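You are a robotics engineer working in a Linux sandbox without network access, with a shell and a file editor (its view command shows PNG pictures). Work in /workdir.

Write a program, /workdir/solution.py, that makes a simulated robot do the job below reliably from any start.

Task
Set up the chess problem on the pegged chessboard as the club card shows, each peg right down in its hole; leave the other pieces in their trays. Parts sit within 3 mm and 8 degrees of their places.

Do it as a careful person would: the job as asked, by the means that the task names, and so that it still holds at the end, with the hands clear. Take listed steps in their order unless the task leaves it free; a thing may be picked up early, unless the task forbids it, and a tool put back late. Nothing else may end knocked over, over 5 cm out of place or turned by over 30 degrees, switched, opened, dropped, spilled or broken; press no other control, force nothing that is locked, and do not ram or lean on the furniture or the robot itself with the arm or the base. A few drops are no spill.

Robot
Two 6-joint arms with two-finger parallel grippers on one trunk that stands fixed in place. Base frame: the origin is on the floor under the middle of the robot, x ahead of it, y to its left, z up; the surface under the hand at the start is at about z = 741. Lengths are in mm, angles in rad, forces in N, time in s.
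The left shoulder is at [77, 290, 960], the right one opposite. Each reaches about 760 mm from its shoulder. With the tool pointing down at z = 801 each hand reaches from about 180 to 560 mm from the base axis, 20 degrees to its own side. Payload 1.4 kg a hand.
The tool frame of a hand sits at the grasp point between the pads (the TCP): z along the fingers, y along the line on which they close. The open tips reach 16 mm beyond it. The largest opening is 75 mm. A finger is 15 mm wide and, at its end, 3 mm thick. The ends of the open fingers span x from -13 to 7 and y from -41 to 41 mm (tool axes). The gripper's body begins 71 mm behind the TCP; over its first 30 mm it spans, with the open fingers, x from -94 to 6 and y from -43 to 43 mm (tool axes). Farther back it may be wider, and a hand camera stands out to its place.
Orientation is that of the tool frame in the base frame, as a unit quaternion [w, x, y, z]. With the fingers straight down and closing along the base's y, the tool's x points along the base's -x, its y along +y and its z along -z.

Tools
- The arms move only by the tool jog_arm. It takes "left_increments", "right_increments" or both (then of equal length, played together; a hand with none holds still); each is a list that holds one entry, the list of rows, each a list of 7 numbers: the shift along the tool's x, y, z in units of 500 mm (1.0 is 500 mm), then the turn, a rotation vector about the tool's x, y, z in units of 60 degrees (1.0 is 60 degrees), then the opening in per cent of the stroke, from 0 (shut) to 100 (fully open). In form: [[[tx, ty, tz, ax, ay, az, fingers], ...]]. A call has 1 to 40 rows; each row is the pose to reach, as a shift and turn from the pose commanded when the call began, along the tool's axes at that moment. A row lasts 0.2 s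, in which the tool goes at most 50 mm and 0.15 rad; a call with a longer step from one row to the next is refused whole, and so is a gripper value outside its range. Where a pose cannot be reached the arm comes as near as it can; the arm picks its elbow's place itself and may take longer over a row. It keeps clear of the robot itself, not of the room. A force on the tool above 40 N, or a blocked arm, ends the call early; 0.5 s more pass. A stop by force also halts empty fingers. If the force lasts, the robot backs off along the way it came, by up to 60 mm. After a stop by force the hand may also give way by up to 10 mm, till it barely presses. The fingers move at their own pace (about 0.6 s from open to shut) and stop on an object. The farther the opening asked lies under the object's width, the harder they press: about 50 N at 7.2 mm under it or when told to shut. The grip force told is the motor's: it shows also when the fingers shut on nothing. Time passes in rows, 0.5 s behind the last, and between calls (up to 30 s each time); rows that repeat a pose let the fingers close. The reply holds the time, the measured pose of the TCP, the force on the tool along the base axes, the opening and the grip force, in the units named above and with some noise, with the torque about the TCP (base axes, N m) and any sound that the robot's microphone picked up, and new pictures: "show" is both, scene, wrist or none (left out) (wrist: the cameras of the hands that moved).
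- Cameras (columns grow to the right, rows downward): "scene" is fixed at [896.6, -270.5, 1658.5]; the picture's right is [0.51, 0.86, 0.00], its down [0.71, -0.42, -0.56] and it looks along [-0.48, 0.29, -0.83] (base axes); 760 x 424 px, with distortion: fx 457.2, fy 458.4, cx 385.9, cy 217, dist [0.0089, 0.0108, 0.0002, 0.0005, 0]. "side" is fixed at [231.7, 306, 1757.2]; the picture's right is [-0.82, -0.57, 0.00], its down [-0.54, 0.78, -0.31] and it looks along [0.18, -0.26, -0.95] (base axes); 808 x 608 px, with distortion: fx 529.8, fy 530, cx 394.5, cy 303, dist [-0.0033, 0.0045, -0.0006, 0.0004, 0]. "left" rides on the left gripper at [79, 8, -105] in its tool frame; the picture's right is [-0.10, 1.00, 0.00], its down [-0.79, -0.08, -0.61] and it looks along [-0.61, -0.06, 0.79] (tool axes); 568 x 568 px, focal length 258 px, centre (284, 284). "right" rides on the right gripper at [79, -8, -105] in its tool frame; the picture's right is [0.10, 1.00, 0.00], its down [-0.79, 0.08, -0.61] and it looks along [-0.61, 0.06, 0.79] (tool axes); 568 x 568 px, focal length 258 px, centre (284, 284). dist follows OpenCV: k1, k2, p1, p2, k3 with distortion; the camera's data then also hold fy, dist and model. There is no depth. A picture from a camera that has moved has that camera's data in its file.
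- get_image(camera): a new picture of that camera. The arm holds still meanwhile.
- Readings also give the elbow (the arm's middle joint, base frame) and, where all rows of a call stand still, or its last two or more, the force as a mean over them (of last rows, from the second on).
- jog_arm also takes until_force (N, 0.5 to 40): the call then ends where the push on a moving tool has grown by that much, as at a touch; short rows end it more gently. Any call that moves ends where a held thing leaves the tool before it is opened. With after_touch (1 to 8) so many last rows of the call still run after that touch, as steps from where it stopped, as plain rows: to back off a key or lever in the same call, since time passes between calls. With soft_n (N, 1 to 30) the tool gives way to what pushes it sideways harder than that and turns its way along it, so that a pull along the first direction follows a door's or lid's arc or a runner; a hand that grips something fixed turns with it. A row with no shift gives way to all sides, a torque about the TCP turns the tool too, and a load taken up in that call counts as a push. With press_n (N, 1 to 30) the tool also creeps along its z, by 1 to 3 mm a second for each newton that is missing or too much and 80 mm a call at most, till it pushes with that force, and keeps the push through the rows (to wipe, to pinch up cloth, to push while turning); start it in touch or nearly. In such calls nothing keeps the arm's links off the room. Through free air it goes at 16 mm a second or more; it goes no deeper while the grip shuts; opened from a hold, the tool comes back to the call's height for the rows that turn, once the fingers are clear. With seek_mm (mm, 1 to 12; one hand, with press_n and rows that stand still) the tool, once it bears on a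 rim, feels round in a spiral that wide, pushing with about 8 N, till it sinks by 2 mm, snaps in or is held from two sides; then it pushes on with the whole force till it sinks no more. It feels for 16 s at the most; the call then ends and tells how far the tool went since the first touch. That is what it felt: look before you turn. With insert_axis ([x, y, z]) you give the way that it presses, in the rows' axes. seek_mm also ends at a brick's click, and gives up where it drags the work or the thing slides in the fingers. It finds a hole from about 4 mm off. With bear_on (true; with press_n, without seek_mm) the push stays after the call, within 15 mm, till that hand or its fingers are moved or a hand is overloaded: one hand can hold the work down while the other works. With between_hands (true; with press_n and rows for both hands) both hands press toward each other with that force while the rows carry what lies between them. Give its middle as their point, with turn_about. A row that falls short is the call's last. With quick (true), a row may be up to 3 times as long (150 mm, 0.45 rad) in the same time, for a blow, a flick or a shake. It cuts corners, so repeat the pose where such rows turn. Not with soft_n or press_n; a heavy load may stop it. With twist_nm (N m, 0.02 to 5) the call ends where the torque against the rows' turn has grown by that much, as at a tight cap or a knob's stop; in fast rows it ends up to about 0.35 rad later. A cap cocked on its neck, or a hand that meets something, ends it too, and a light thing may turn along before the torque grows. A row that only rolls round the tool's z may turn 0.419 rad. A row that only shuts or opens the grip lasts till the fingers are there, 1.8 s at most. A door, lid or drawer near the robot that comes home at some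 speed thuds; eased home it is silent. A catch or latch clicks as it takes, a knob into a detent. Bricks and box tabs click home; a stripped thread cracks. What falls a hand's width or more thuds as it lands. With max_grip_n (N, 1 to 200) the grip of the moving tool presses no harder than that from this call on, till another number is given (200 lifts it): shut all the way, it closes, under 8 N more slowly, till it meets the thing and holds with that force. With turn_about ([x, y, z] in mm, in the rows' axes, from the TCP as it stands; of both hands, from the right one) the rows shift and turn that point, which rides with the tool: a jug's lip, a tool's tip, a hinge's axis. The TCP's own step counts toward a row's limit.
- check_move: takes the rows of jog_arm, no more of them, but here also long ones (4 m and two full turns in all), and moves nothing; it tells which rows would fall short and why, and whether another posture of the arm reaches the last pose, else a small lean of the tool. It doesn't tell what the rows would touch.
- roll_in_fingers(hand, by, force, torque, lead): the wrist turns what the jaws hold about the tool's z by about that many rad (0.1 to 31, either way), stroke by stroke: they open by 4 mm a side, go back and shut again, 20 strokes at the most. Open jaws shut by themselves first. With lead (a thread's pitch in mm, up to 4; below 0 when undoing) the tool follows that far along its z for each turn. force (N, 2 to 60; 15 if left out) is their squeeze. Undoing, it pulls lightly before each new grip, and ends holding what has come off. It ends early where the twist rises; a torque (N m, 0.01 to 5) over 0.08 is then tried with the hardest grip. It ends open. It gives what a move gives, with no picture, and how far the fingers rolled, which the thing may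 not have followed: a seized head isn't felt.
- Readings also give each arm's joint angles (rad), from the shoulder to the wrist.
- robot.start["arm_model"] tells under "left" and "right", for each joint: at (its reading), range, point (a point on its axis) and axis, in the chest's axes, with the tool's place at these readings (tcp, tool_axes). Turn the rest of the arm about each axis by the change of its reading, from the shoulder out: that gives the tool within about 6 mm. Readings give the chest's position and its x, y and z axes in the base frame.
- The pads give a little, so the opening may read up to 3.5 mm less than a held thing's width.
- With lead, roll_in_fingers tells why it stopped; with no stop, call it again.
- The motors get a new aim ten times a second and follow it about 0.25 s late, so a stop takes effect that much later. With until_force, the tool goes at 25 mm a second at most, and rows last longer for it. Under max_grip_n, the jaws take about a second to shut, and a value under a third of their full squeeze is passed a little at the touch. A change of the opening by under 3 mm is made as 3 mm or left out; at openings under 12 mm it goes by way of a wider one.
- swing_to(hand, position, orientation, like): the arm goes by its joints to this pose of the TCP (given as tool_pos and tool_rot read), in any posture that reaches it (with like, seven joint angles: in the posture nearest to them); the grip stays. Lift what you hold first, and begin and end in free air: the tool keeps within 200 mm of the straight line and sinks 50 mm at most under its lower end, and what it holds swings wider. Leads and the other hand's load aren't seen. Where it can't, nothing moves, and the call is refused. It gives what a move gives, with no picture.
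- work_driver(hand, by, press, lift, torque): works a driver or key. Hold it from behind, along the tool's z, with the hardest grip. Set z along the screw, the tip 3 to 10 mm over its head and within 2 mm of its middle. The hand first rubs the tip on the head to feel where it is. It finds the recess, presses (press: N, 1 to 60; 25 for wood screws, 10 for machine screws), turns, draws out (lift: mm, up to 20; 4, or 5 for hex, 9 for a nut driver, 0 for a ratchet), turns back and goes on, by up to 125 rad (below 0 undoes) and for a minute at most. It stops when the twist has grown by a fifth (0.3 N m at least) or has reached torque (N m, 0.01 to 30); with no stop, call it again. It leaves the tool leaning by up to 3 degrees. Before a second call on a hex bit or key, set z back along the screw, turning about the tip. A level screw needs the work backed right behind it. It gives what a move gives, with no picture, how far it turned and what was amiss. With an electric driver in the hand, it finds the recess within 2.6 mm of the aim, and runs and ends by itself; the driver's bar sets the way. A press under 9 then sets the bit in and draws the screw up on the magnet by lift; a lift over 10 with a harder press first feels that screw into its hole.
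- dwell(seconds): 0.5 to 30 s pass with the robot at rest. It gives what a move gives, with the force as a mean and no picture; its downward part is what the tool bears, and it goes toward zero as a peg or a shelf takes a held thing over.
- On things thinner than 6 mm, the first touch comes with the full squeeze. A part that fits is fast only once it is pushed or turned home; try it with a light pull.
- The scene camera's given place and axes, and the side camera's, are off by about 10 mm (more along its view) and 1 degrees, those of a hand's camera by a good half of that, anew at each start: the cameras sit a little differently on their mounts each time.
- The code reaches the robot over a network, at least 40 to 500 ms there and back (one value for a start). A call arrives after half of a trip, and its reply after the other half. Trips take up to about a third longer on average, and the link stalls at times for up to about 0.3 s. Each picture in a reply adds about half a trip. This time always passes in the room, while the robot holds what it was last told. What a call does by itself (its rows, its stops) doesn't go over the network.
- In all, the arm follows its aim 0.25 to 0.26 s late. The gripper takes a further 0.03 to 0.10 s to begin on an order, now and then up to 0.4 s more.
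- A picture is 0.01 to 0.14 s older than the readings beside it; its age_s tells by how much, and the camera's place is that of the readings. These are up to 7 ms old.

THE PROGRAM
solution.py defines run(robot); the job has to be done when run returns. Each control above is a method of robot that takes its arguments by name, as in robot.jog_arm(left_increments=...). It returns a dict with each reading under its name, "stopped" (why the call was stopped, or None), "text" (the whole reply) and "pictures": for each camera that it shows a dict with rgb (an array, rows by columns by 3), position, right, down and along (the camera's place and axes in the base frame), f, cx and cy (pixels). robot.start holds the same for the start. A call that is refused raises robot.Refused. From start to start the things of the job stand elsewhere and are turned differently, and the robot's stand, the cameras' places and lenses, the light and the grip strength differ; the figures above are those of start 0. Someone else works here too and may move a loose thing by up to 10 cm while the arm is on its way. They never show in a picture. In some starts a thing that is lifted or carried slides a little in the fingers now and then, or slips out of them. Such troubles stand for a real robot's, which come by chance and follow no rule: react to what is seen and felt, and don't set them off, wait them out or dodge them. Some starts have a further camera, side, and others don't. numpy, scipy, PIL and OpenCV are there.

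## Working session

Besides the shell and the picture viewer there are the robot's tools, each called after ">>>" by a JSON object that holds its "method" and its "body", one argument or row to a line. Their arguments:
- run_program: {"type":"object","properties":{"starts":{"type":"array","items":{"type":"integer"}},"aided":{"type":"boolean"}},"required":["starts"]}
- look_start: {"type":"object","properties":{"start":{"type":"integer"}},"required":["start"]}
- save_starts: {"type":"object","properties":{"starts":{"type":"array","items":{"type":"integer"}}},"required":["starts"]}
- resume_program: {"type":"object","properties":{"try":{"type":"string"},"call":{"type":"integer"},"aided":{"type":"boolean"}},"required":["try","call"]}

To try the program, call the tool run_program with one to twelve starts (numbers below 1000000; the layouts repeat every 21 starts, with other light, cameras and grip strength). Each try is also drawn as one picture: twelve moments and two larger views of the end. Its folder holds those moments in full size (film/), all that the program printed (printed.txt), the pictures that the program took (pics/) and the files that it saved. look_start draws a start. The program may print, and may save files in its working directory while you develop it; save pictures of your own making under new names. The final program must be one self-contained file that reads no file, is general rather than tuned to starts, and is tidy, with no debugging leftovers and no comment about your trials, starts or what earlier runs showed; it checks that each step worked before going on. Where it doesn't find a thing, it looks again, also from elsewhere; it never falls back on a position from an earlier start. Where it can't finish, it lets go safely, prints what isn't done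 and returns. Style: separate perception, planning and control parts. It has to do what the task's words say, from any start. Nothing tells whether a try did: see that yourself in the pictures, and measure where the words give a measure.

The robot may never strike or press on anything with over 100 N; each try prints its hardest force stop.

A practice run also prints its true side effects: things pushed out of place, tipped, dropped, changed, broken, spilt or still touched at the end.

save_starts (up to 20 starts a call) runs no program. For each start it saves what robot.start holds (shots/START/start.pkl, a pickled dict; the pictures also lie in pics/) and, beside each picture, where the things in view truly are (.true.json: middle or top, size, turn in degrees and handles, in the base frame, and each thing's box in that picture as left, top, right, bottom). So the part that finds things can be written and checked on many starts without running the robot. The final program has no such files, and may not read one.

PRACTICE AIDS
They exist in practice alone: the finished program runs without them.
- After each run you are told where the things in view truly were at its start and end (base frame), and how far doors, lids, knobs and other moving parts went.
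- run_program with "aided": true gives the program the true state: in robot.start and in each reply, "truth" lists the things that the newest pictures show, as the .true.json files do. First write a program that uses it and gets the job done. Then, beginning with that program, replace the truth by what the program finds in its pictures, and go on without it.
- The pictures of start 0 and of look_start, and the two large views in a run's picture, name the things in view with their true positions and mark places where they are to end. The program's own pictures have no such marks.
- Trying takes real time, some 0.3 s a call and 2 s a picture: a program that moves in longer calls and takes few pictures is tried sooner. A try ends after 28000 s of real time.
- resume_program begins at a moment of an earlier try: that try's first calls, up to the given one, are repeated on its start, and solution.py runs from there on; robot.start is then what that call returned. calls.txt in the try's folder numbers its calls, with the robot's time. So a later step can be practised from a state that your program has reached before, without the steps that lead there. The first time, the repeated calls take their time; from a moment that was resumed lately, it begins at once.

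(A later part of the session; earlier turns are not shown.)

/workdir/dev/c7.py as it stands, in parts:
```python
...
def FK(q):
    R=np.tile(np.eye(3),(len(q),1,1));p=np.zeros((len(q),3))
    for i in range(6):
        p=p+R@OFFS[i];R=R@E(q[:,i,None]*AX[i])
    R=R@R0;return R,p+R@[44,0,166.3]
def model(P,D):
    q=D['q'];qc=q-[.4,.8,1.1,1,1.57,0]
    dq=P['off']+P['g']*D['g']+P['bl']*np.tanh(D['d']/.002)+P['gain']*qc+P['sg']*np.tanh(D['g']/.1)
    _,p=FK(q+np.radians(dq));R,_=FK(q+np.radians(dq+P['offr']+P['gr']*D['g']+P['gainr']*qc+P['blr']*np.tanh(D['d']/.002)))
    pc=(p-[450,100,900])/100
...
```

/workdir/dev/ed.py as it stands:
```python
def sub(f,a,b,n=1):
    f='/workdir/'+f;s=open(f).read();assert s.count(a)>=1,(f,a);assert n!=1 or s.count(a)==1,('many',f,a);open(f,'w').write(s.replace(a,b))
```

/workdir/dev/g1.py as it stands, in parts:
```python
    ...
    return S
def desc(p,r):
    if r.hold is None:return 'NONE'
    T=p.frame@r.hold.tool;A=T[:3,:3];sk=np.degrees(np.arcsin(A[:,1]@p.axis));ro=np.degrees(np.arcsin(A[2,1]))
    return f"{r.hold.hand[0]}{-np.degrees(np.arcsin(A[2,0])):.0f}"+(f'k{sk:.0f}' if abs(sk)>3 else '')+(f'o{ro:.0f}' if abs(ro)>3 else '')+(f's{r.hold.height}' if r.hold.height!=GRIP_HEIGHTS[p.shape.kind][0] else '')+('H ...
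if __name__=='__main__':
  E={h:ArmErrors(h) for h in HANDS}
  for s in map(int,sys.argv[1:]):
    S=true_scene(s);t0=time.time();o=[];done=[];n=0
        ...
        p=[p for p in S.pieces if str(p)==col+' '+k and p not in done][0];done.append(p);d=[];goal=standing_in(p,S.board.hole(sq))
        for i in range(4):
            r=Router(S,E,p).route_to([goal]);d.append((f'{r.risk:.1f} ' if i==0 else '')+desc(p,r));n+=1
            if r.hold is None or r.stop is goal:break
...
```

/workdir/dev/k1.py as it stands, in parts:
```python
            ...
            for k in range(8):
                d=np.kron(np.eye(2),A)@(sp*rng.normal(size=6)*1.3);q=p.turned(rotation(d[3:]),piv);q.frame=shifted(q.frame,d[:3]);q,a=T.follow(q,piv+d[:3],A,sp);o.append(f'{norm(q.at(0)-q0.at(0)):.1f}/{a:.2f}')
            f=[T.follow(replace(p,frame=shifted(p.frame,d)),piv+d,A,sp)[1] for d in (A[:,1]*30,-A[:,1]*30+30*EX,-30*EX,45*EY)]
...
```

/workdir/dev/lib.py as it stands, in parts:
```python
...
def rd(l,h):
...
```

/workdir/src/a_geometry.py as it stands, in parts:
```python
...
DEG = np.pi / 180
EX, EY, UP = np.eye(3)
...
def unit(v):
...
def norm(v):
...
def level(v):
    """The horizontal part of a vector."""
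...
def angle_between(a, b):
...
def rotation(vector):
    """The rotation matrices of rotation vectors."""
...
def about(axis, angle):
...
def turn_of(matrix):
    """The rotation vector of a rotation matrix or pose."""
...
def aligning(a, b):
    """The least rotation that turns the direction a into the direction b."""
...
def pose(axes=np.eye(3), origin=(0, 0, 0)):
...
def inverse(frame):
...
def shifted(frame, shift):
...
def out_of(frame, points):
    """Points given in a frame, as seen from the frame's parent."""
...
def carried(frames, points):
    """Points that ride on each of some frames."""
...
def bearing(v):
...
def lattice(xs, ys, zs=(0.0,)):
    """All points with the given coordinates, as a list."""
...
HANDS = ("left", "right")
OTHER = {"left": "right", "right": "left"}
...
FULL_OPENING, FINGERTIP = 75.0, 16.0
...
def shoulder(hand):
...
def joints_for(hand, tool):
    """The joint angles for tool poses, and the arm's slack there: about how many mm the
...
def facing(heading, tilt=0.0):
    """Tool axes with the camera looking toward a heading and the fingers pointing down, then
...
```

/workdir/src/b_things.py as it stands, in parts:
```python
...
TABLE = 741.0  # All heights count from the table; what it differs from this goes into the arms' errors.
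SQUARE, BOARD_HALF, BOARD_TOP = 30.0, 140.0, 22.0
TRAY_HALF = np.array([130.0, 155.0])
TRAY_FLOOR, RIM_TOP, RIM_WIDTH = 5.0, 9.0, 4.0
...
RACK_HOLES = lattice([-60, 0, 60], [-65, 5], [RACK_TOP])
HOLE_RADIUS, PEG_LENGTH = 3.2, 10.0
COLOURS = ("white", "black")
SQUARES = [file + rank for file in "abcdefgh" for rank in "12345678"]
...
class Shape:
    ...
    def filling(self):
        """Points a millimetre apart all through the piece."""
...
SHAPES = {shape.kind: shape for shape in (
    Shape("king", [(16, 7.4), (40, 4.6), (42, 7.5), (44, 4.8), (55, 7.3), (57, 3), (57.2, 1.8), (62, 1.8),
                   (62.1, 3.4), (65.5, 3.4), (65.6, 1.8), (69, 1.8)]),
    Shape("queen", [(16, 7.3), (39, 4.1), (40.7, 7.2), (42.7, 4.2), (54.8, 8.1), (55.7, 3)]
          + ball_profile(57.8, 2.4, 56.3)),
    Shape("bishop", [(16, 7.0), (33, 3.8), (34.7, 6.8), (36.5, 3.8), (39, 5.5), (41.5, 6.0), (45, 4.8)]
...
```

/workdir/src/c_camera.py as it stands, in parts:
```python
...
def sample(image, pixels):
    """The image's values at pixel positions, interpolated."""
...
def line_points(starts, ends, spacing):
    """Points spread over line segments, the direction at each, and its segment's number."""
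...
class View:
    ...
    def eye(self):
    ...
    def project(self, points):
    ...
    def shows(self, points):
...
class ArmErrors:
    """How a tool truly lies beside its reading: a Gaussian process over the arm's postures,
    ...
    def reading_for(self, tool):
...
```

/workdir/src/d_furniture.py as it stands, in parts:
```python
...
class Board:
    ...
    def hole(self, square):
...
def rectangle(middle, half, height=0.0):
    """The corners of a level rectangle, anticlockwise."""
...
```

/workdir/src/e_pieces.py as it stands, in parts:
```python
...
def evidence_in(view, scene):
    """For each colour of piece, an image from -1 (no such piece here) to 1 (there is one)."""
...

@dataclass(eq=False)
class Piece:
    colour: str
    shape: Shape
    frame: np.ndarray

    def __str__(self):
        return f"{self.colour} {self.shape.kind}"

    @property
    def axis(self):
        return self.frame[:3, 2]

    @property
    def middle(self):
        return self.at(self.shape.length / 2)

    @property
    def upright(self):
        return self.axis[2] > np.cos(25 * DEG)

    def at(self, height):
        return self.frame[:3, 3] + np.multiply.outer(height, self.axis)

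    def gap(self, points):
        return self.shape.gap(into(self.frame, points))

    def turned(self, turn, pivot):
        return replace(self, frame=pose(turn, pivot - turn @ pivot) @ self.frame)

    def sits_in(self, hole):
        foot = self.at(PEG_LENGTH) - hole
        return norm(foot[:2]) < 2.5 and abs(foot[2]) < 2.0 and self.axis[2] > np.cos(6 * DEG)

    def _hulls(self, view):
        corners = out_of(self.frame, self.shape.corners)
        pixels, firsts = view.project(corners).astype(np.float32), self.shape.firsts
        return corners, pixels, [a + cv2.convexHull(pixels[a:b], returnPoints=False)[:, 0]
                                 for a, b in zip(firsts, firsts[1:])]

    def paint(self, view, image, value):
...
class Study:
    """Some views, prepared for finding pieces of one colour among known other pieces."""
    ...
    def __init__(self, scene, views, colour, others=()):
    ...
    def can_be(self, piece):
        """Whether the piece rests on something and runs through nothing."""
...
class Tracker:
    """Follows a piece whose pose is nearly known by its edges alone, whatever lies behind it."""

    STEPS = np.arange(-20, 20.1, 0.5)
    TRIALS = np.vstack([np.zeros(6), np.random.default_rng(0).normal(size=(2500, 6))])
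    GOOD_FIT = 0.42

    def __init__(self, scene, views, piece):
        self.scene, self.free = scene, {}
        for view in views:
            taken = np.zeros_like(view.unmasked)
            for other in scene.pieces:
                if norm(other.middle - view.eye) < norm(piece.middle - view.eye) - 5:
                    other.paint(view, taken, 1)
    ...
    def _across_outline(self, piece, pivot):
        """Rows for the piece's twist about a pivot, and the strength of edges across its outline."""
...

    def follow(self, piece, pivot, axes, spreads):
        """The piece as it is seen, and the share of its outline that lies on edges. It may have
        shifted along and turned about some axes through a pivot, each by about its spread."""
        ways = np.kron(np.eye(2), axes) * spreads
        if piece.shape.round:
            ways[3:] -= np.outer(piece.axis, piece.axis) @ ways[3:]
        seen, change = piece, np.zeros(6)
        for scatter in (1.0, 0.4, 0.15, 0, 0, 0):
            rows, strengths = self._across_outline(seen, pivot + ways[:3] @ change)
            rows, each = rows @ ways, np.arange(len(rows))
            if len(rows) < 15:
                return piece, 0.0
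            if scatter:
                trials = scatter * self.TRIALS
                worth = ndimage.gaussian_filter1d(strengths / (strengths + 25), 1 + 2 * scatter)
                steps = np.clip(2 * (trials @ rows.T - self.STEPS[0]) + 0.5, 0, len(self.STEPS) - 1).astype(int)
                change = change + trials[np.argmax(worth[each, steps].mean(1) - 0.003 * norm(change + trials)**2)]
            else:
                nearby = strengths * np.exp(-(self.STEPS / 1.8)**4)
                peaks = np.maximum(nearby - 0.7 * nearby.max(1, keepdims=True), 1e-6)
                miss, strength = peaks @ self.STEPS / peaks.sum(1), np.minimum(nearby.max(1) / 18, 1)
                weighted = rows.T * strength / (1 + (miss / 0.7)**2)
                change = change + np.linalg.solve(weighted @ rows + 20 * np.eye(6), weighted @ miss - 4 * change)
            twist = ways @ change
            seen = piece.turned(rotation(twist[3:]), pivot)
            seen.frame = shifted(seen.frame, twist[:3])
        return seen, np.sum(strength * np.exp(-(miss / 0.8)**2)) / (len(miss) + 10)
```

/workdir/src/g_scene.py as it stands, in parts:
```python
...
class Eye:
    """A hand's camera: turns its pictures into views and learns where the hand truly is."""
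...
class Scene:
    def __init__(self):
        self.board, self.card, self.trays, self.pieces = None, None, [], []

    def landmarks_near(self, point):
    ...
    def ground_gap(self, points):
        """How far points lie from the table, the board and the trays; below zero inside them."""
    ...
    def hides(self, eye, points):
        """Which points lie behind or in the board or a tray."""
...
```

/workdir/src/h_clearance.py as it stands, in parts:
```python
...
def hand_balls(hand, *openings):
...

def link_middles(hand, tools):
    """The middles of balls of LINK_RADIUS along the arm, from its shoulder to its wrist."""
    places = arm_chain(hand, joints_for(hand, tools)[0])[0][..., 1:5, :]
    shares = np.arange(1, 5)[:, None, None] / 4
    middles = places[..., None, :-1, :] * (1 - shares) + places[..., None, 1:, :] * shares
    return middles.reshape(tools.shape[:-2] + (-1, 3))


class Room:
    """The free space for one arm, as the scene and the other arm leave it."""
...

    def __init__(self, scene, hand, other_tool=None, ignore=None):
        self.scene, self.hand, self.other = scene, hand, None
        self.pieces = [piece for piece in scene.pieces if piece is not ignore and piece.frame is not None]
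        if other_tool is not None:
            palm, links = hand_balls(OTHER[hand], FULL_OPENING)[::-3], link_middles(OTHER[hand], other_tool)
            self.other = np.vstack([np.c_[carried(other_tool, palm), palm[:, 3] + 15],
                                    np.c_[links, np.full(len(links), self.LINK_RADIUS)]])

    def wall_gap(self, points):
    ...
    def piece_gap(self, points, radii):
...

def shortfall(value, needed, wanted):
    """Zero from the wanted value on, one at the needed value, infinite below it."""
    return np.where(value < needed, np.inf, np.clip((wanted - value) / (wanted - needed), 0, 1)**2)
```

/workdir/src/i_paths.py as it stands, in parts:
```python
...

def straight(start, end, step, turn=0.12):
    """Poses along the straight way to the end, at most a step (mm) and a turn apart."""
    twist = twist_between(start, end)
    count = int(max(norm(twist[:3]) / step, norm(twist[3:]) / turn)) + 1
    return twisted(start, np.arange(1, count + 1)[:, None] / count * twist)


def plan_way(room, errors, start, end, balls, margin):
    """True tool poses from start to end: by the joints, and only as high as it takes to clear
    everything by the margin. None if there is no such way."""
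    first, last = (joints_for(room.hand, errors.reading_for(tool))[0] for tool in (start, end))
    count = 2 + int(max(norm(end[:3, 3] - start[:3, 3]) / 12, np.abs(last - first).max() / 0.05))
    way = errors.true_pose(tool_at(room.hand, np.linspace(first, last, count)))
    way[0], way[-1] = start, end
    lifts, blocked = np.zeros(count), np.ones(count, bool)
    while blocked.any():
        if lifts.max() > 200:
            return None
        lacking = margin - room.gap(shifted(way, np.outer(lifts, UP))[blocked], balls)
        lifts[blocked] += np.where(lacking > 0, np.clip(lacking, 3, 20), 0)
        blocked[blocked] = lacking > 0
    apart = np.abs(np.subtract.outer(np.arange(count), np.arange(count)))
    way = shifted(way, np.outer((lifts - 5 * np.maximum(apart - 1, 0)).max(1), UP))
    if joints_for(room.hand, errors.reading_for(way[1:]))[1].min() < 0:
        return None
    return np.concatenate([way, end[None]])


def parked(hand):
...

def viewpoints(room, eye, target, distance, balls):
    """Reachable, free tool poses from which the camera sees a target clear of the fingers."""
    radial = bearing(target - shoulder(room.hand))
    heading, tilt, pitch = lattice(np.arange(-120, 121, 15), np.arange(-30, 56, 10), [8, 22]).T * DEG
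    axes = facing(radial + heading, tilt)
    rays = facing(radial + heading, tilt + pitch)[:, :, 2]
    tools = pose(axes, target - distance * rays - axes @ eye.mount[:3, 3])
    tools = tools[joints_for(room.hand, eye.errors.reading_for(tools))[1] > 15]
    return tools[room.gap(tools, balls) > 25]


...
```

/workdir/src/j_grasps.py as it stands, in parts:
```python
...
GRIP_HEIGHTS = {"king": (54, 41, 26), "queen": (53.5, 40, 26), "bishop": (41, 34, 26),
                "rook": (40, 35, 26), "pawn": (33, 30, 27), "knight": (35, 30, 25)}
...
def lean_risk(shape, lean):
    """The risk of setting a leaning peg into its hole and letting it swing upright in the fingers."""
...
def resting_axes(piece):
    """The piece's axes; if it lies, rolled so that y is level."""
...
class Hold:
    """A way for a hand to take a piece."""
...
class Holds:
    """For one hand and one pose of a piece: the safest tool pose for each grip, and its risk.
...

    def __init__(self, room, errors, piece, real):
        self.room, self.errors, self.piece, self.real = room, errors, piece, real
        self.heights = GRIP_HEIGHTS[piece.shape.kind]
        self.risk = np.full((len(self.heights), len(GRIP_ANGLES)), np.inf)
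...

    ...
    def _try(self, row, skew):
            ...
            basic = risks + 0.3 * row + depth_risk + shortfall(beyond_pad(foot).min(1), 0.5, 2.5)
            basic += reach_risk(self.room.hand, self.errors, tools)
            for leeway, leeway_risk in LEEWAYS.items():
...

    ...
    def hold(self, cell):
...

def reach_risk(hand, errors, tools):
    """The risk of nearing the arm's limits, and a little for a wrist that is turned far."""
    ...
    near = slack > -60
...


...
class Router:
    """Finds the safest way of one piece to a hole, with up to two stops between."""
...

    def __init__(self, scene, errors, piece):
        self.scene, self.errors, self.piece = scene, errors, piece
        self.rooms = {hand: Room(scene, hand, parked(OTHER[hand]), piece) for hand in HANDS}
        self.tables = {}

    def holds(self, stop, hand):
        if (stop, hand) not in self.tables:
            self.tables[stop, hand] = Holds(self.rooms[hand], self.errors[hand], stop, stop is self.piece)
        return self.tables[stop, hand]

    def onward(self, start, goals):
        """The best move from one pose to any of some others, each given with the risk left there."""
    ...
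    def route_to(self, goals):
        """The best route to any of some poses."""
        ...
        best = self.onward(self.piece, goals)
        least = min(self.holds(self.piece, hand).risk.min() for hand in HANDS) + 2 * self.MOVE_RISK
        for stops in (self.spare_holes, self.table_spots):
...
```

```bash
cd /workdir/dev; python - <<'P'
s=open('../src/e_pieces.py').read()
a=s.index('    def follow(self, piece, pivot')
s=s[:a]+'''    def _improve(self, piece, pivot, ways, change, scatters):
        """Improves a change of pose: by trials of some scatters or, for none, by least squares."""
        for scatter in scatters:
            rows, strengths = self._across_outline(piece.moved(ways @ change, pivot), pivot + ways[:3] @ change)
            rows = rows @ ways
            if len(rows) < 15:
                return 0.0, change
            if scatter:
                trials = scatter * self.TRIALS
                worth = ndimage.gaussian_filter1d(strengths / (strengths + 15), 1 + 3 * scatter)
                steps = np.clip(2 * (trials @ rows.T - self.STEPS[0]) + 0.5, 0, len(self.STEPS) - 1).astype(int)
                scores = worth[np.arange(len(rows)), steps].mean(1) - self.STIFFNESS * norm(change + trials)**2
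                change = change + trials[scores.argmax()]
            else:
                nearby = strengths * np.exp(-(self.STEPS / 1.8)**4)
                peaks = np.maximum(nearby - 0.7 * nearby.max(1, keepdims=True), 1e-6)
                miss, strength = peaks @ self.STEPS / peaks.sum(1), np.minimum(nearby.max(1) / 14, 1)
                weighted = rows.T * strength / (1 + (miss / 0.8)**2)
                change = change + np.linalg.solve(weighted @ rows + 8 * np.eye(6), 1.3 * weighted @ miss - 4 * change)
        return np.sum(strength * np.exp(-(miss / 0.8)**2)) / (len(miss) + 10) - self.STIFFNESS * change @ change, change

    def follow(self, piece, pivot, axes, spreads):
        """The piece as it is seen, and the share of its outline that lies on edges. It may have
        shifted along and turned about some axes through a pivot, each by about its spread."""
        ways = np.kron(np.eye(2), axes) * spreads
        if piece.shape.round:
            ways[3:] -= np.outer(piece.axis, piece.axis) @ ways[3:]
        ranked = [(0.0, change) for change in self.TRIALS]
        for count, scatters in ((24, (0.6, 0.25, 0, 0)), (6, (0.5, 0.2, 0.1, 0, 0)), (2, (0.2, 0.05, 0, 0, 0, 0))):
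            ranked = sorted((self._improve(piece, pivot, ways, change, scatters) for _, change in ranked[:count]),
                            key=lambda entry: -entry[0])
        agreement, change = ranked[0]
        return piece.moved(ways @ change, pivot), agreement
'''
s=s.replace('size=(2500, 6))])\n    GOOD_FIT = 0.42','size=(600, 6))])\n    STIFFNESS, GOOD_FIT = 0.002, 0.47')
s=s.replace('''    def turned(self, turn, pivot):
        return replace(self, frame=pose(turn, pivot - turn @ pivot) @ self.frame)
''','''    def moved(self, twist, pivot):
        turn = rotation(twist[3:])
        return replace(self, frame=pose(turn, twist[:3] + pivot - turn @ pivot) @ self.frame)
''')
open('../src/e_pieces.py','w').write(s)
from ed import sub
sub('dev/k1.py','q=p.turned(rotation(d[3:]),piv);q.frame=shifted(q.frame,d[:3])','q=p.moved(d,piv)')
P
export OMP_NUM_THREADS=1 OPENBLAS_NUM_THREADS=1; python k1.py 010_start0 > /tmp/a & python k1.py 012_start0; wait; cat /tmp/a
```

```text
[71, 72] 0.42s [-0.  -0.   0.1] 0.68 0.2/0.67 0.0/0.68 0.0/0.67 0.2/0.66 0.2/0.60 0.3/0.64 0.1/0.64 0.1/0.67 false [0.36 0.41 0.37 0.31]
[76, 77] 0.39s [ 0.1  0.  -0.3] 0.66 0.2/0.65 0.0/0.65 0.1/0.66 5.3/0.56 0.3/0.63 0.2/0.62 0.1/0.64 0.1/0.62 false [0.41 0.4  0.35 0.36]
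[82, 83] 0.36s [ 0.2 -0.1 -0.1] 0.66 0.3/0.65 0.2/0.65 0.2/0.63 0.3/0.64 28.1/0.46 0.2/0.64 0.2/0.66 0.2/0.64 false [0.34 0.4  0.36 0.39]
[85, 86] 0.35s [-0.1  0.1  0. ] 0.67 0.1/0.66 0.1/0.66 8.3/0.50 4.3/0.47 0.1/0.66 0.1/0.64 0.1/0.65 0.2/0.63 false [0.35 0.41 0.36 0.36]
[88, 89] 0.37s [-0.2  0.3  0.1] 0.68 0.3/0.64 0.1/0.68 0.4/0.67 0.2/0.68 0.0/0.68 0.6/0.67 0.2/0.66 0.5/0.67 false [0.34 0.41 0.34 0.32]
[91, 92] 0.38s [-0.2  0.2  0.1] 0.67 0.4/0.68 0.1/0.65 0.2/0.68 1.2/0.66 0.4/0.66 1.3/0.62 0.6/0.67 0.7/0.66 false [0.34 0.35 0.32 0.32]
[94, 95] 0.32s [ 0.2 -0.2 -0. ] 0.68 0.2/0.69 0.4/0.67 0.1/0.70 0.1/0.70 0.2/0.69 0.1/0.69 0.2/0.69 0.3/0.69 false [0.33 0.37 0.29 0.33]
[101, 102] 0.33s [-0.5  0.3  0. ] 0.71 0.8/0.61 0.1/0.69 0.2/0.68 0.2/0.66 0.2/0.67 0.8/0.62 0.0/0.68 0.0/0.69 false [0.35 0.36 0.29 0.33]
[75, 77] 0.36s [ 0.2 -0.   0. ] 0.75 0.2/0.73 0.1/0.75 0.1/0.74 0.4/0.73 0.4/0.67 0.2/0.72 0.2/0.72 0.1/0.74 false [0.26 0.28 0.22 0.26]
[82, 83] 0.37s [0.3 0.1 0. ] 0.76 0.2/0.74 0.3/0.73 0.0/0.75 0.2/0.73 0.4/0.72 0.2/0.74 0.1/0.76 0.3/0.73 false [0.25 0.26 0.26 0.22]
[85, 86] 0.34s [ 0.2 -0.   0. ] 0.76 0.3/0.74 0.2/0.73 0.3/0.74 0.3/0.74 0.1/0.68 0.0/0.75 0.0/0.75 0.1/0.73 false [0.26 0.26 0.25 0.22]
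[89, 90] 0.33s [0.3 0.1 0. ] 0.74 0.2/0.75 0.6/0.72 0.2/0.73 0.7/0.69 0.1/0.75 0.3/0.73 0.5/0.70 0.3/0.75 false [0.26 0.21 0.24 0.23]
[93, 94] 0.31s [ 0.6  0.1 -0. ] 0.76 1.1/0.63 0.1/0.73 0.7/0.74 0.3/0.76 0.2/0.76 0.6/0.73 0.4/0.72 0.8/0.73 false [0.24 0.23 0.2  0.24]
[97, 98] 0.33s [0.5 0.1 0.1] 0.78 0.7/0.74 0.3/0.76 0.7/0.78 1.1/0.76 0.3/0.75 1.1/0.74 0.5/0.77 0.6/0.78 false [0.28 0.23 0.25 0.24]
```

```bash
cd /workdir/dev; python - <<'P'
from ed import sub
# ---- Room takes the eye
sub('src/h_clearance.py','''    def __init__(self, scene, hand, other_tool=None, ignore=None):
        self.scene, self.hand, self.other = scene, hand, None
        self.pieces = [piece for piece in scene.pieces if piece is not ignore and piece.frame is not None]
        if other_tool is not None:
            palm, links = hand_balls(OTHER[hand], FULL_OPENING)[::-3], link_middles(OTHER[hand], other_tool)
            self.other = np.vstack([np.c_[carried(other_tool, palm), palm[:, 3] + 15],
                                    np.c_[links, np.full(len(links), self.LINK_RADIUS)]])
''','''    def __init__(self, scene, eye, other_tool, ignore=()):
        self.scene, self.eye, self.hand = scene, eye, eye.hand
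        self.pieces = [piece for piece in scene.pieces if piece not in ignore]
        links = link_middles(OTHER[self.hand], other_tool)
        self.other = np.vstack([placed(other_tool, hand_balls(OTHER[self.hand], FULL_OPENING)[::-3], 15),
                                np.c_[links, np.full(len(links), self.LINK_RADIUS)]])

    def joints(self, tools):
        """The joint angles and the arm's slack for true tool poses."""
        return joints_for(self.hand, self.eye.errors.reading_for(tools))
''')
sub('src/h_clearance.py','''def link_middles''','''def placed(frame, balls, margin=0.0):
    """Balls given in a frame, as seen from its parent and grown by a margin."""
    return np.c_[carried(frame, balls), balls[:, 3] + margin]


def link_middles''')
sub('src/h_clearance.py','''

def shortfall''','''
    def posture_risk(self, tools, lookout):
        """The risk of nearing the arm's limits, of a wrist that is turned far, and of seeing few
        landmarks from a lookout's height above the pose."""
        joints, slack = joints_for(self.hand, tools)
        near = slack > -60
        if near.any():
            slack[near] = self.joints(tools[near])[1]
        tilt = -np.arcsin(tools[:, 2, 0].clip(-1, 1))
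        return (shortfall(slack, 7, 40) + 0.03 * joints[:, 5]**2 + 0.15 * ((tilt - 12 * DEG) / (35 * DEG))**2
                + 0.6 * shortfall(self.marks_seen(shifted(tools, lookout * UP)), 0, 9))

    def marks_seen(self, tools):
        """How many marks of the board and the trays the camera sees well from each tool pose."""
        cameras, marks = tools @ self.eye.mount, self.scene.marks()
        local = carried(inverse(cameras), marks)
        aside, down, ahead = np.abs(local[..., 0]), local[..., 1], local[..., 2]
        return np.sum((np.maximum(aside, -down) < 1.05 * ahead) & (down < np.maximum(aside - 0.3 * ahead, 0))
                      & (cameras[:, 2, 3:] - marks[:, 2] > 0.22 * norm(local)) & (ahead < 400), axis=1)


def shortfall''')
sub('src/g_scene.py','''        self.board, self.card, self.trays, self.pieces = None, None, [], []
''','''        self.board, self.trays, self.pieces = None, [], []
        self.lost = []  # Pieces that are no longer where they were last seen.

    def marks(self):
        """Points of board and trays by which a camera finds its place."""
        corners = lattice(*[np.arange(-3, 4) * SQUARE] * 2, [BOARD_TOP])
        rim = rectangle(0, TRAY_HALF, RIM_TOP)
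        on_tray = np.vstack([RACK_HOLES, RACK_HOLES, line_points(rim, np.roll(rim, 1, 0), 60.0)[0]])
        return np.vstack([out_of(self.board.frame, corners)] + [out_of(tray.frame, on_tray) for tray in self.trays])
''')
s=open('../src/g_scene.py').read()
s+='''
    def is_seated(self, piece):
        return any(piece.sits_in(self.board.hole(square)) for square in SQUARES)

    def lose(self, piece):
        if piece in self.pieces:
            self.pieces.remove(piece)
        self.lost.append(piece)

    def lose_vanished(self, views, spot):
        """Gives up the loose pieces round a spot whose places the views show empty; tells if any."""
        vanished = []
        for piece in self.pieces:
            if norm(piece.middle - spot) < 190 and not self.is_seated(piece):
                votes = []
                for view in views:
                    core = piece.at(np.linspace(14, piece.shape.length - 8, 10))
                    core = core[view.shows(core) & ~self.hides(view.eye, core - 2 * UP)]
                    votes.extend(sample(evidence_in(view, self)[piece.colour], view.project(core)))
                if len(votes) > 6 and np.mean(votes) < -0.45:
                    vanished.append(piece)
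        for piece in vanished:
            self.lose(piece)
        return bool(vanished)

    def refit(self, views, piece):
        """Measures a piece anew, or gives it up if it isn't there."""
        study = Study(self, views, piece.colour, [other for other in self.pieces if other is not piece])
        seen = replace(piece)
        if study.fit(seen, study.COARSE + study.FINE[2:]) > study.GOOD_FIT and study.can_be(seen):
            piece.frame = seen.frame
        else:
            self.lose(piece)

    def search(self, views, spots, afresh=False):
        """Searches some spots of the table for the lost pieces or, afresh, for any."""
        for colour in COLOURS:
            shapes = [shape for shape in SHAPES.values()
                      if afresh or any(piece.name == (colour, shape.kind) for piece in self.lost)]
            for piece in Study(self, views, colour, self.pieces).search(spots, shapes) if shapes else ():
                former = [lost for lost in self.lost if lost.name == piece.name]
                if former:
                    self.lost.remove(min(former, key=lambda lost: norm(lost.middle - piece.middle)))
                if former or afresh:
                    self.pieces.append(piece)
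'''
open('../src/g_scene.py','w').write(s)
sub('src/e_pieces.py','''        return f"{self.colour} {self.shape.kind}"
''','''        return " ".join(self.name)

    @property
    def name(self):
        return self.colour, self.shape.kind
''')
# ---- paths
sub('src/i_paths.py','def plan_way(room, errors, start','def plan_way(room, start')
sub('src/i_paths.py','(joints_for(room.hand, errors.reading_for(tool))[0] for','(room.joints(tool)[0] for')
sub('src/i_paths.py','way = errors.true_pose','way = room.eye.errors.true_pose')
sub('src/i_paths.py','joints_for(room.hand, errors.reading_for(way[1:]))[1].min() < 0','room.joints(way[1:])[1].min() < 0')
s=open('../src/i_paths.py').read()
s=s[:s.index('def viewpoints')]+'''def viewpoints(room, target, distance, margin):
    """Reachable, free tool poses from which the camera sees a target clear of the fingers."""
    radial = bearing(target - shoulder(room.hand))
    heading, tilt, pitch = lattice(np.arange(-120, 121, 15), np.arange(-30, 56, 10), [8, 22]).T * DEG
    axes = facing(radial + heading, tilt)
    rays = facing(radial + heading, tilt + pitch)[:, :, 2]
    tools = pose(axes, target - distance * rays - axes @ room.eye.mount[:3, 3])
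    tools = tools[room.joints(tools)[1] > 15]
    return tools[room.gap(tools, hand_balls(room.hand, FULL_OPENING)) > margin] if len(tools) else tools


def best_viewpoint(room, target, distance, heading, elevation, near):
    """Of the viewpoints, the one that looks most nearly along a heading and down by an elevation
    and is soon reached from the pose `near`; from farther off if need be."""
    for extra in (0, 30, 60, 100, 160):
        tools = viewpoints(room, target, distance + extra, 25.0)
        tools = tools[tools[:, 2, 3] > TABLE + OVER_ANY_PIECE]
        if len(tools):
            rays = target - (tools @ room.eye.mount)[:, :3, 3]
            effort = np.abs(joints_for(room.hand, tools)[0] - joints_for(room.hand, near)[0]).max(1)
            return tools[np.argmin(angle_between(rays, facing(heading, np.pi / 2 - elevation)[:, 2]) + 0.08 * effort)]
    return None


def best_lookout(room, piece, other_eye, cover):
    """The viewpoint with the best sight of an upright piece past the other pieces and a cover of
    balls, across the sight line of another eye."""
    target, marks = piece.at(15.0), piece.at(np.array([8.0, 15.0, 22.0]))
    tools = np.concatenate([viewpoints(room, target, distance, 45.0) for distance in (190, 230, 280, 340)])
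    if not len(tools):
        return None
    rays = (tools @ room.eye.mount)[:, :3, 3] - target
    lines = marks[:, None] + unit(rays)[:, None, None] * np.arange(10, 150, 5.0)[:, None]
    covered = (cdist(lines.reshape(-1, 3), cover[:, :3]) < cover[:, 3] + 2).any(1).reshape(lines.shape[:-1])
    hidden = (covered | (room.piece_gap(lines, 0.0) < 4)).any(-1).mean(-1)
    across = np.sin(angle_between(rays, other_eye - target))
    return tools[np.argmin(2 * hidden + 2 * (1 - across) + norm(rays) / 250 + 4 * (unit(rays)[:, 2] - 0.52)**2
                           + shortfall(room.marks_seen(tools), 0, 15))]
'''
s=s.replace('def straight(','OVER_ANY_PIECE = 105.0  # The TCP\'s height at which the fingers clear even a piece not yet seen.\n\n\ndef straight(')
open('../src/i_paths.py','w').write(s)
# ---- grasps
sub('src/j_grasps.py','''    def __init__(self, room, errors, piece, real):
        self.room, self.errors, self.piece, self.real = room, errors, piece, real''','''    def __init__(self, room, piece, real):
        self.room, self.piece, self.real = room, piece, real''')
sub('src/j_grasps.py','basic += reach_risk(self.room.hand, self.errors, tools)','basic += self.room.posture_risk(tools, 10 if piece.upright else 40)')
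s=open('../src/j_grasps.py').read()
s=s[:s.index('def reach_risk')]+s[s.index('@dataclass\nclass Route'):]
s=s.replace('''    def __init__(self, scene, errors, piece):
        self.scene, self.errors, self.piece = scene, errors, piece
        self.rooms = {hand: Room(scene, hand, parked(OTHER[hand]), piece) for hand in HANDS}
        self.tables = {}
''','''    def __init__(self, scene, eyes, piece, ignore=()):
        self.scene, self.piece, self.tables = scene, piece, {}
        self.rooms = {eye.hand: Room(scene, eye, parked(OTHER[eye.hand]), [piece, *ignore]) for eye in eyes}
''').replace('self.errors[hand], stop, stop','stop, stop')
s=s.replace('''    def onward(self''','''    @property
    def taking_risk(self):
        return min(self.holds(self.piece, hand).risk.min() for hand in HANDS)

    def onward(self''').replace('least = min(self.holds(self.piece, hand).risk.min() for hand in HANDS) + 2','least = self.taking_risk + 2')
s+='''

@dataclass
class Shove:
    """A push with the shut fingers that brings a lying piece to where it can be taken."""
    risk: float = np.inf
    hold: Hold = None
    stroke: np.ndarray = None


def shoved(piece, height, stroke):
    """A lying piece after a sideways push: near an end, it swings round its other end."""
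    ends = PEG_LENGTH + 3, GRIP_HEIGHTS[piece.shape.kind][0]
    if ends[0] < height < ends[1]:
        return replace(piece, frame=shifted(piece.frame, stroke))
    pivot = piece.at(sum(ends) - height)
    lever = level(piece.at(height) - pivot)
    return piece.moved(np.r_[0, 0, 0, turn_of(aligning(lever, lever + stroke))], pivot)


def plan_push(room, piece, height, stroke):
    """The risk and the start pose of the safest push against a lying piece."""
    heading, tilt = lattice(np.arange(0, 360, 15), np.arange(-16, 49, 8))[:, :2].T * DEG
    axes, balls, way = facing(bearing(stroke) + heading, tilt), hand_balls(room.hand, 0.0), unit(stroke)
    body = out_of(piece.frame, piece.shape.filling[np.abs(piece.shape.filling[:, 2] - height) < 4])
    offsets, best = carried(pose(axes), balls), (np.inf, None)
    bottom = (offsets[..., 2] - balls[:, 3]).min(1)
    for overlap, shallow in ((9.0, 0.0), (6.0, 0.1), (4.0, 0.3), (2.5, 0.8)):
        low = offsets[..., 2] - balls[:, 3] < bottom[:, None] + overlap + 3
        front = np.where(low, offsets @ way + balls[:, 3], -np.inf).max(1)
        aside = level(axes @ [0.7, 0, FINGERTIP])
        aside -= np.outer(aside @ way, way)
        back = ((body - piece.at(height)) @ way).min() - front - 5
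        tools = pose(axes, level(piece.at(height)) - aside + np.outer(back, way)
                     + np.outer(body[:, 2].max() - overlap - bottom, UP))
        along = [shifted(tools, share * (stroke + 5 * way)) for share in (0, 0.5, 1)]
        risks = shallow + np.max([room.posture_risk(poses, 40) + room.risk(poses, balls) for poses in along], axis=0)
        risks += 0.3 * shortfall((piece.gap(carried(tools, balls)) - balls[:, 3]).min(1), 1.0, 3.5)
        if risks.min() < best[0]:
            best = risks.min(), tools[risks.argmin()]
    return best


def plan_shove(rooms, piece):
    """The shove after which a lying piece is most safely taken; its risk includes that."""
    best, head = Shove(), GRIP_HEIGHTS[piece.shape.kind][0]
    heights = PEG_LENGTH + 3, PEG_LENGTH + 0.3 * head, head
    for room, height, side, length in itertools.product(rooms, heights, (1, -1), (10, 18, 32)):
        stroke = side * length * resting_axes(piece)[:, 1]
        after = shoved(piece, height, stroke)
        before, body = (out_of(each.frame, piece.shape.filling[::7]) for each in (piece, after))
        sunk = min(room.scene.ground_gap(before).min(), 0) - room.scene.ground_gap(body).min()
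        if sunk < 1.5 and room.piece_gap(body, 0.0).min() > 12 and norm(piece.middle - shoulder(room.hand)) < 780:
            risk, tool = plan_push(room, piece, height, stroke)
            if risk < best.risk:
                risk += min(Holds(room, after, True).risk.min(), 5 - length / 20)
            if risk < best.risk:
                best = Shove(risk, Hold(room.hand, inverse(piece.frame) @ tool, height, 0.0), stroke + 5 * unit(stroke))
    return best


# ======================================================================================
# Planning: putting down a held piece. `grip` is the piece as it lies in the tool's frame.
# ======================================================================================

def orientations(in_tool, in_world, count):
    """Tool axes, all round, that bring a direction in the tool onto one in the world."""
    return about(in_world, np.arange(count) * 2 * np.pi / count) @ aligning(in_tool, in_world)


def plan_entry(room, grip, height, width, hole, near=None):
    """The safest tool pose with the peg's tip at a hole's mouth, and the opening to let go with.
    The tool keeps these axes till the piece is home. None if there is no such pose."""
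    best, least = None, np.inf
    tip, pivot, leans = grip.at(0.0), grip.at(height), np.arange(-28, 29, 4) * DEG
    for lean in sorted(leans, key=abs):
        axes = orientations(about(EY, lean) @ grip.axis, UP, 45)
        entry, home = pose(axes, hole - axes @ tip), pose(axes, hole + (height - PEG_LENGTH) * UP - axes @ pivot)
        basic = np.minimum(lean_risk(grip.shape, lean), 2.0) + abs(lean) + np.maximum(
            room.posture_risk(entry, 3), room.posture_risk(home, 10))
        if near is not None:
            basic += angle_between(axes[:, :, 1], near[:3, 1])
        load = placed(grip.frame, grip.shape.balls)
        basic += shortfall((room.piece_gap(carried(entry, load), load[:, 3]) - load[:, 3]).min(1), 0, 6)
        for leeway, leeway_risk in ((6.0, 0.0), (3.5, 0.3)):
            fit, opening = np.flatnonzero(basic + leeway_risk < least), width + 2 * leeway
            if len(fit):
                risks = basic[fit] + leeway_risk + np.maximum(
                    room.risk(shifted(entry[fit], -3 * UP), hand_balls(room.hand, width)),
                    room.risk(home[fit], hand_balls(room.hand, width, opening)))
                if risks.min() < least:
                    best, least = (entry[fit[risks.argmin()]], opening), risks.min()
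    return best


def plan_laying(room, grip, width, stops):
    """The safest tool pose that lays the held piece down like one of some stops, or None."""
    balls, tools, risks = hand_balls(room.hand, width, width + 12), [], []
    for stop, pitch in itertools.product(stops, np.array([0, 6, -6, 14, -14, 30, -30]) * DEG):
        axes = orientations(grip.axis, about(resting_axes(stop)[:, 1], pitch) @ stop.axis, 90)
        axes = axes[(np.abs(axes[:, 2, 1]) < 0.1) & (axes[:, 2, 2] < 0)]
        lowest = (axes[:, 2] @ out_of(grip.frame, grip.shape.corners).T).min(1)
        drop = np.maximum(lowest - (axes[:, 2] @ balls[:, :3].T - balls[:, 3]).min(1) + 0.7, 0)
        tools.extend(pose(axes, level(stop.middle - axes @ grip.middle) + np.outer(TABLE + drop - lowest, UP)))
        risks.extend(0.15 * drop + 3 * abs(pitch))
    if not tools:
        return None
    tools = np.array(tools)
    risks += room.posture_risk(tools, 40) + room.risk(tools, balls)
    return tools[risks.argmin()] if np.isfinite(risks.min()) else None
'''
open('../src/j_grasps.py','w').write(s)
sub('dev/g1.py',"E={h:ArmErrors(h) for h in HANDS}\n  for","E=eyes()\n  for")
sub('dev/g1.py',"def desc","def eyes():\n    l=load(0);return [Eye(h,l['pictures'][h],rd(l,h)) for h in HANDS]\ndef desc")
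sub('dev/g1.py','''        for i in range(4):
            r=Router(S,E,p).route_to([goal]);d.append((f'{r.risk:.1f} ' if i==0 else '')''','''        for i in range(6):
            R=Router(S,E,p)
            if R.taking_risk>1.5 and not p.upright:
                sh=plan_shove(R.rooms.values(),p)
                if sh.risk+.5<R.taking_risk:
                    d.append(f'({R.taking_risk:.1f})shove{sh.risk:.1f}/{sh.hold.height:.0f}/{norm(sh.stroke)-5:.0f}');p.frame=shoved(p,sh.hold.height,sh.stroke-5*unit(sh.stroke)).frame;continue
            r=R.route_to([goal]);d.append((f'{r.risk:.1f} ' if i==0 or 'shove' in d[-1] else '')''')
P
export OMP_NUM_THREADS=1 OPENBLAS_NUM_THREADS=1; python g1.py 0 1 2 3 4 5 6 > /tmp/a & python g1.py 8 9 10 13 16 19 20; wait; cat /tmp/a
```

```text
8 106s n=12 h8[(3.3)shove1.8/54/32 4.3 r43k15s41T r-25H] e8[3.4 r20T l-33H] h7[1.3 r40H] g7[1.7 r48H] h6[6.8 l43T r-31H] d5[(inf)shove1.2/54/32 2.1 l40H] g2[1.0 l20H] g1[(2.1)shove0.8/13/32 3.3 l1s41T r-33H]
9 55s n=11 h8[3.9 r35o-7s41T l-33H] e8[3.4 r-32H l40H] h7[1.3 l36H] g7[2.2 l56H] h6[(3.4)shove0.9/20/18 5.9 l28T r-35H] d5[2.7 l48s40H] g2[3.6 l-32o7H] g1[1.0 l12H]
10 49s n=11 h8[(inf)shove1.8/13/32 4.5 r41k-15s26T l-33H] e8[4.3 r12o-7s35T l-33H] h7[1.4 r48H] g7[2.1 r48H] h6[5.0 l27k-15s30T r-35H] d5[1.0 l20H] g2[1.0 l16H] g1[1.0 l16H]
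13 49s n=11 e8[1.7 r-28k-15H] h8[3.8 r39k-15T r-33H] h7[1.1 r32H] g7[1.4 r28H] h6[2.8 r49H] d5[(3.7)shove1.7/54/32 3.5 l44H r28H] g2[3.6 l4T l-32H] g1[2.2 l36k15H]
16 104s n=11 h8[(inf)shove2.8/26/18 (1.5)shove0.0/26/32 3.1 r9T r-33H] e8[(1.6)shove0.5/13/18 3.2 r8k-15T l-33H] h7[1.3 r44H] g7[4.1 r-35k30H] h6[5.3 l27k-15T l-35H] d5[1.7 l40H] g2[1.0 l16H] g1[2.3 l45H]
19 172s n=13 h8[(inf)shove1.4/26/32 3.0 r1T l-33H] e8[2.8 r10T l-33H] g7[1.3 l44H] h7[(inf)shove3.2/20/32 (3.1)shove1.6/20/32 5.7 l20s30T r-32H] h6[5.0 l48k-30o3H l36H] d5[1.7 l40H] g2[4.2 l20T l-32H] g1[2.3 l45H]
Still running in the background as job /tmp/bash_jobs.1000/8dce430d7fc4 (pid 3503).
```

```bash
cd /workdir/dev; cat /tmp/a; export OMP_NUM_THREADS=1 OPENBLAS_NUM_THREADS=1; timeout 300 python -m cProfile -s cumtime g1.py 16 | head -40 | cut -c1-150
```

```text
0 70s n=11 h8[(inf)shove1.5/26/32 3.0 r-1T r-33H] e8[1.6 r48H] g7[1.2 r36H] h7[1.5 r44H] h6[(inf)shove2.5/13/32 (2.1)shove1.1/13/10 4.2 l41s30H r28H] d5[3.3 l23s40T l-32H] g2[1.0 l20H] g1[2.3 l25H]
1 56s n=10 h8[3.9 r39k15T r-25H] e8[1.6 r48H] g7[1.2 r40H] h7[1.5 r36H] h6[(1.5)shove0.6/13/32 3.5 l41H r28H] d5[2.8 l37H] g2[1.0 l20H] g1[1.6 l-18H]
2 50s n=10 e8[1.7 l39H] h8[(inf)shove1.3/26/32 2.9 r1T l-33H] g7[1.1 l24H] h7[1.6 r48H] h6[3.3 l-3H] d5[3.8 l36k-15T l-32H] g2[1.0 l12H] g1[3.0 l45k15H]
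3 54s n=13 h6[4.5 l19T l-35H] h8[3.7 r37s41H l28H] h7[3.4 r12H l44H] g1[1.4 l40H] g2[1.8 l28H] g7[2.2 r32H l28H] e8[4.1 r8o7T r-33H] d5[2.4 l32k15H]
4 46s n=9 d5[1.9 l44H] e8[3.4 r18s26T r-29H] g2[1.0 l12H] g1[1.9 l-33H] g7[1.0 r16H] h8[1.0 r20H] h6[(inf)shove1.9/13/32 (1.5)shove0.8/20/18 2.7 l37H] h7[1.7 r32H]
5 45s n=9 d5[(1.8)shove1.1/13/32 3.8 l44T l-28H] e8[2.2 r-24k-15o-6H] g2[1.0 l12H] g7[1.2 r20H] g1[1.6 l-26H] h6[4.4 l37k-15s25H] h8[2.1 r29H] h7[1.8 r20H]
6 47s n=11 h8[3.0 r-21k15H] e8[3.7 r20s26T l-33H] g7[1.2 l36H] h7[1.5 r40H] h6[(inf)shove1.4/13/32 4.9 l5k15T r-35H] d5[3.8 l40k15T l-32H] g2[1.0 l12H] g1[1.0 l12H]
16 130s n=11 h8[(inf)shove2.8/26/18 (1.5)shove0.0/26/32 3.1 r9T r-33H] e8[(1.6)shove0.5/13/18 3.2 r8k-15T l-33H] h7[1.3 r44H] g7[4.1 r-35k30H] h6[5.3 
         40226188 function calls (40208226 primitive calls) in 130.939 seconds

   Ordered by: cumulative time

   ncalls  tottime  percall  cumtime  percall filename:lineno(function)
    412/1    0.006    0.000  130.942  130.942 {built-in method builtins.exec}
        1    0.002    0.002  130.942  130.942 g1.py:1(<module>)
      358    0.022    0.000  109.563    0.306 j_grasps.py:68(__init__)
     2160    0.971    0.000  109.524    0.051 j_grasps.py:93(_try)
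    25920    2.616    0.000   87.680    0.003 j_grasps.py:106(_rate)
    21517    0.641    0.000   83.278    0.004 h_clearance.py:89(risk)
    21517    0.583    0.000   81.306    0.004 h_clearance.py:79(gaps)
        3    0.004    0.001   65.806   21.935 j_grasps.py:248(plan_shove)
     3544    0.003    0.000   63.998    0.018 j_grasps.py:154(holds)
       11    0.001    0.000   45.110    4.101 j_grasps.py:194(route_to)
      156    0.014    0.000   45.065    0.289 j_grasps.py:163(onward)
  1596469   31.433    0.000   31.433    0.000 {method 'reduce' of 'numpy.ufunc' objects}
    73585   11.809    0.000   31.105    0.000 g_scene.py:59(ground_gap)
    43034    4.894    0.000   29.807    0.001 h_clearance.py:57(wall_gap)
       48    0.069    0.001   19.998    0.417 j_grasps.py:225(plan_push)
19454/17654    0.012    0.000   18.984    0.001 {built-in method builtins.min}
       31    0.000    0.000   18.974    0.612 j_grasps.py:159(taking_risk)
       93    0.000    0.000   18.974    0.204 j_grasps.py:161(<genexpr>)
    21577    2.467    0.000   18.964    0.001 h_clearance.py:71(piece_gap)
     9216    0.369    0.000   18.389    0.002 h_clearance.py:97(posture_risk)
   258804    0.751    0.000   16.549    0.000 distance.py:2793(cdist)
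   236903    0.234    0.000   15.350    0.000 e_pieces.py:93(gap)
   258804   15.316    0.000   15.316    0.000 {built-in method scipy.spatial._distance_pybind.cdist_euclidean}
   814021    0.786    0.000   14.412    0.000 a_geometry.py:29(norm)
   236903    3.667    0.000   14.054    0.000 b_things.py:105(gap)
   825548    3.844    0.000   13.597    0.000 _linalg.py:2623(norm)
   191085    0.146    0.000   12.126    0.000 {method 'min' of 'numpy.ndarray' objects}
     9216    1.959    0.000   12.031    0.001 h_clearance.py:108(marks_seen)
   191114    0.074    0.000   11.980    0.000 _methods.py:45(_amin)
   560708    0.273    0.000   10.675    0.000 {method 'max' of 'numpy.ndarray' objects}
   560737    0.164    0.000   10.402    0.000 _methods.py:41(_amax)
    21545    0.493    0.000    8.405    0.000 h_clearance.py:32(link_middles)
    39929    3.734    0.000    7.951    0.000 a_geometry.py:161(joints_for)
   236903    1.034    0.000    6.365    0.000 _interpolation.py:374(map_coordinates)
```

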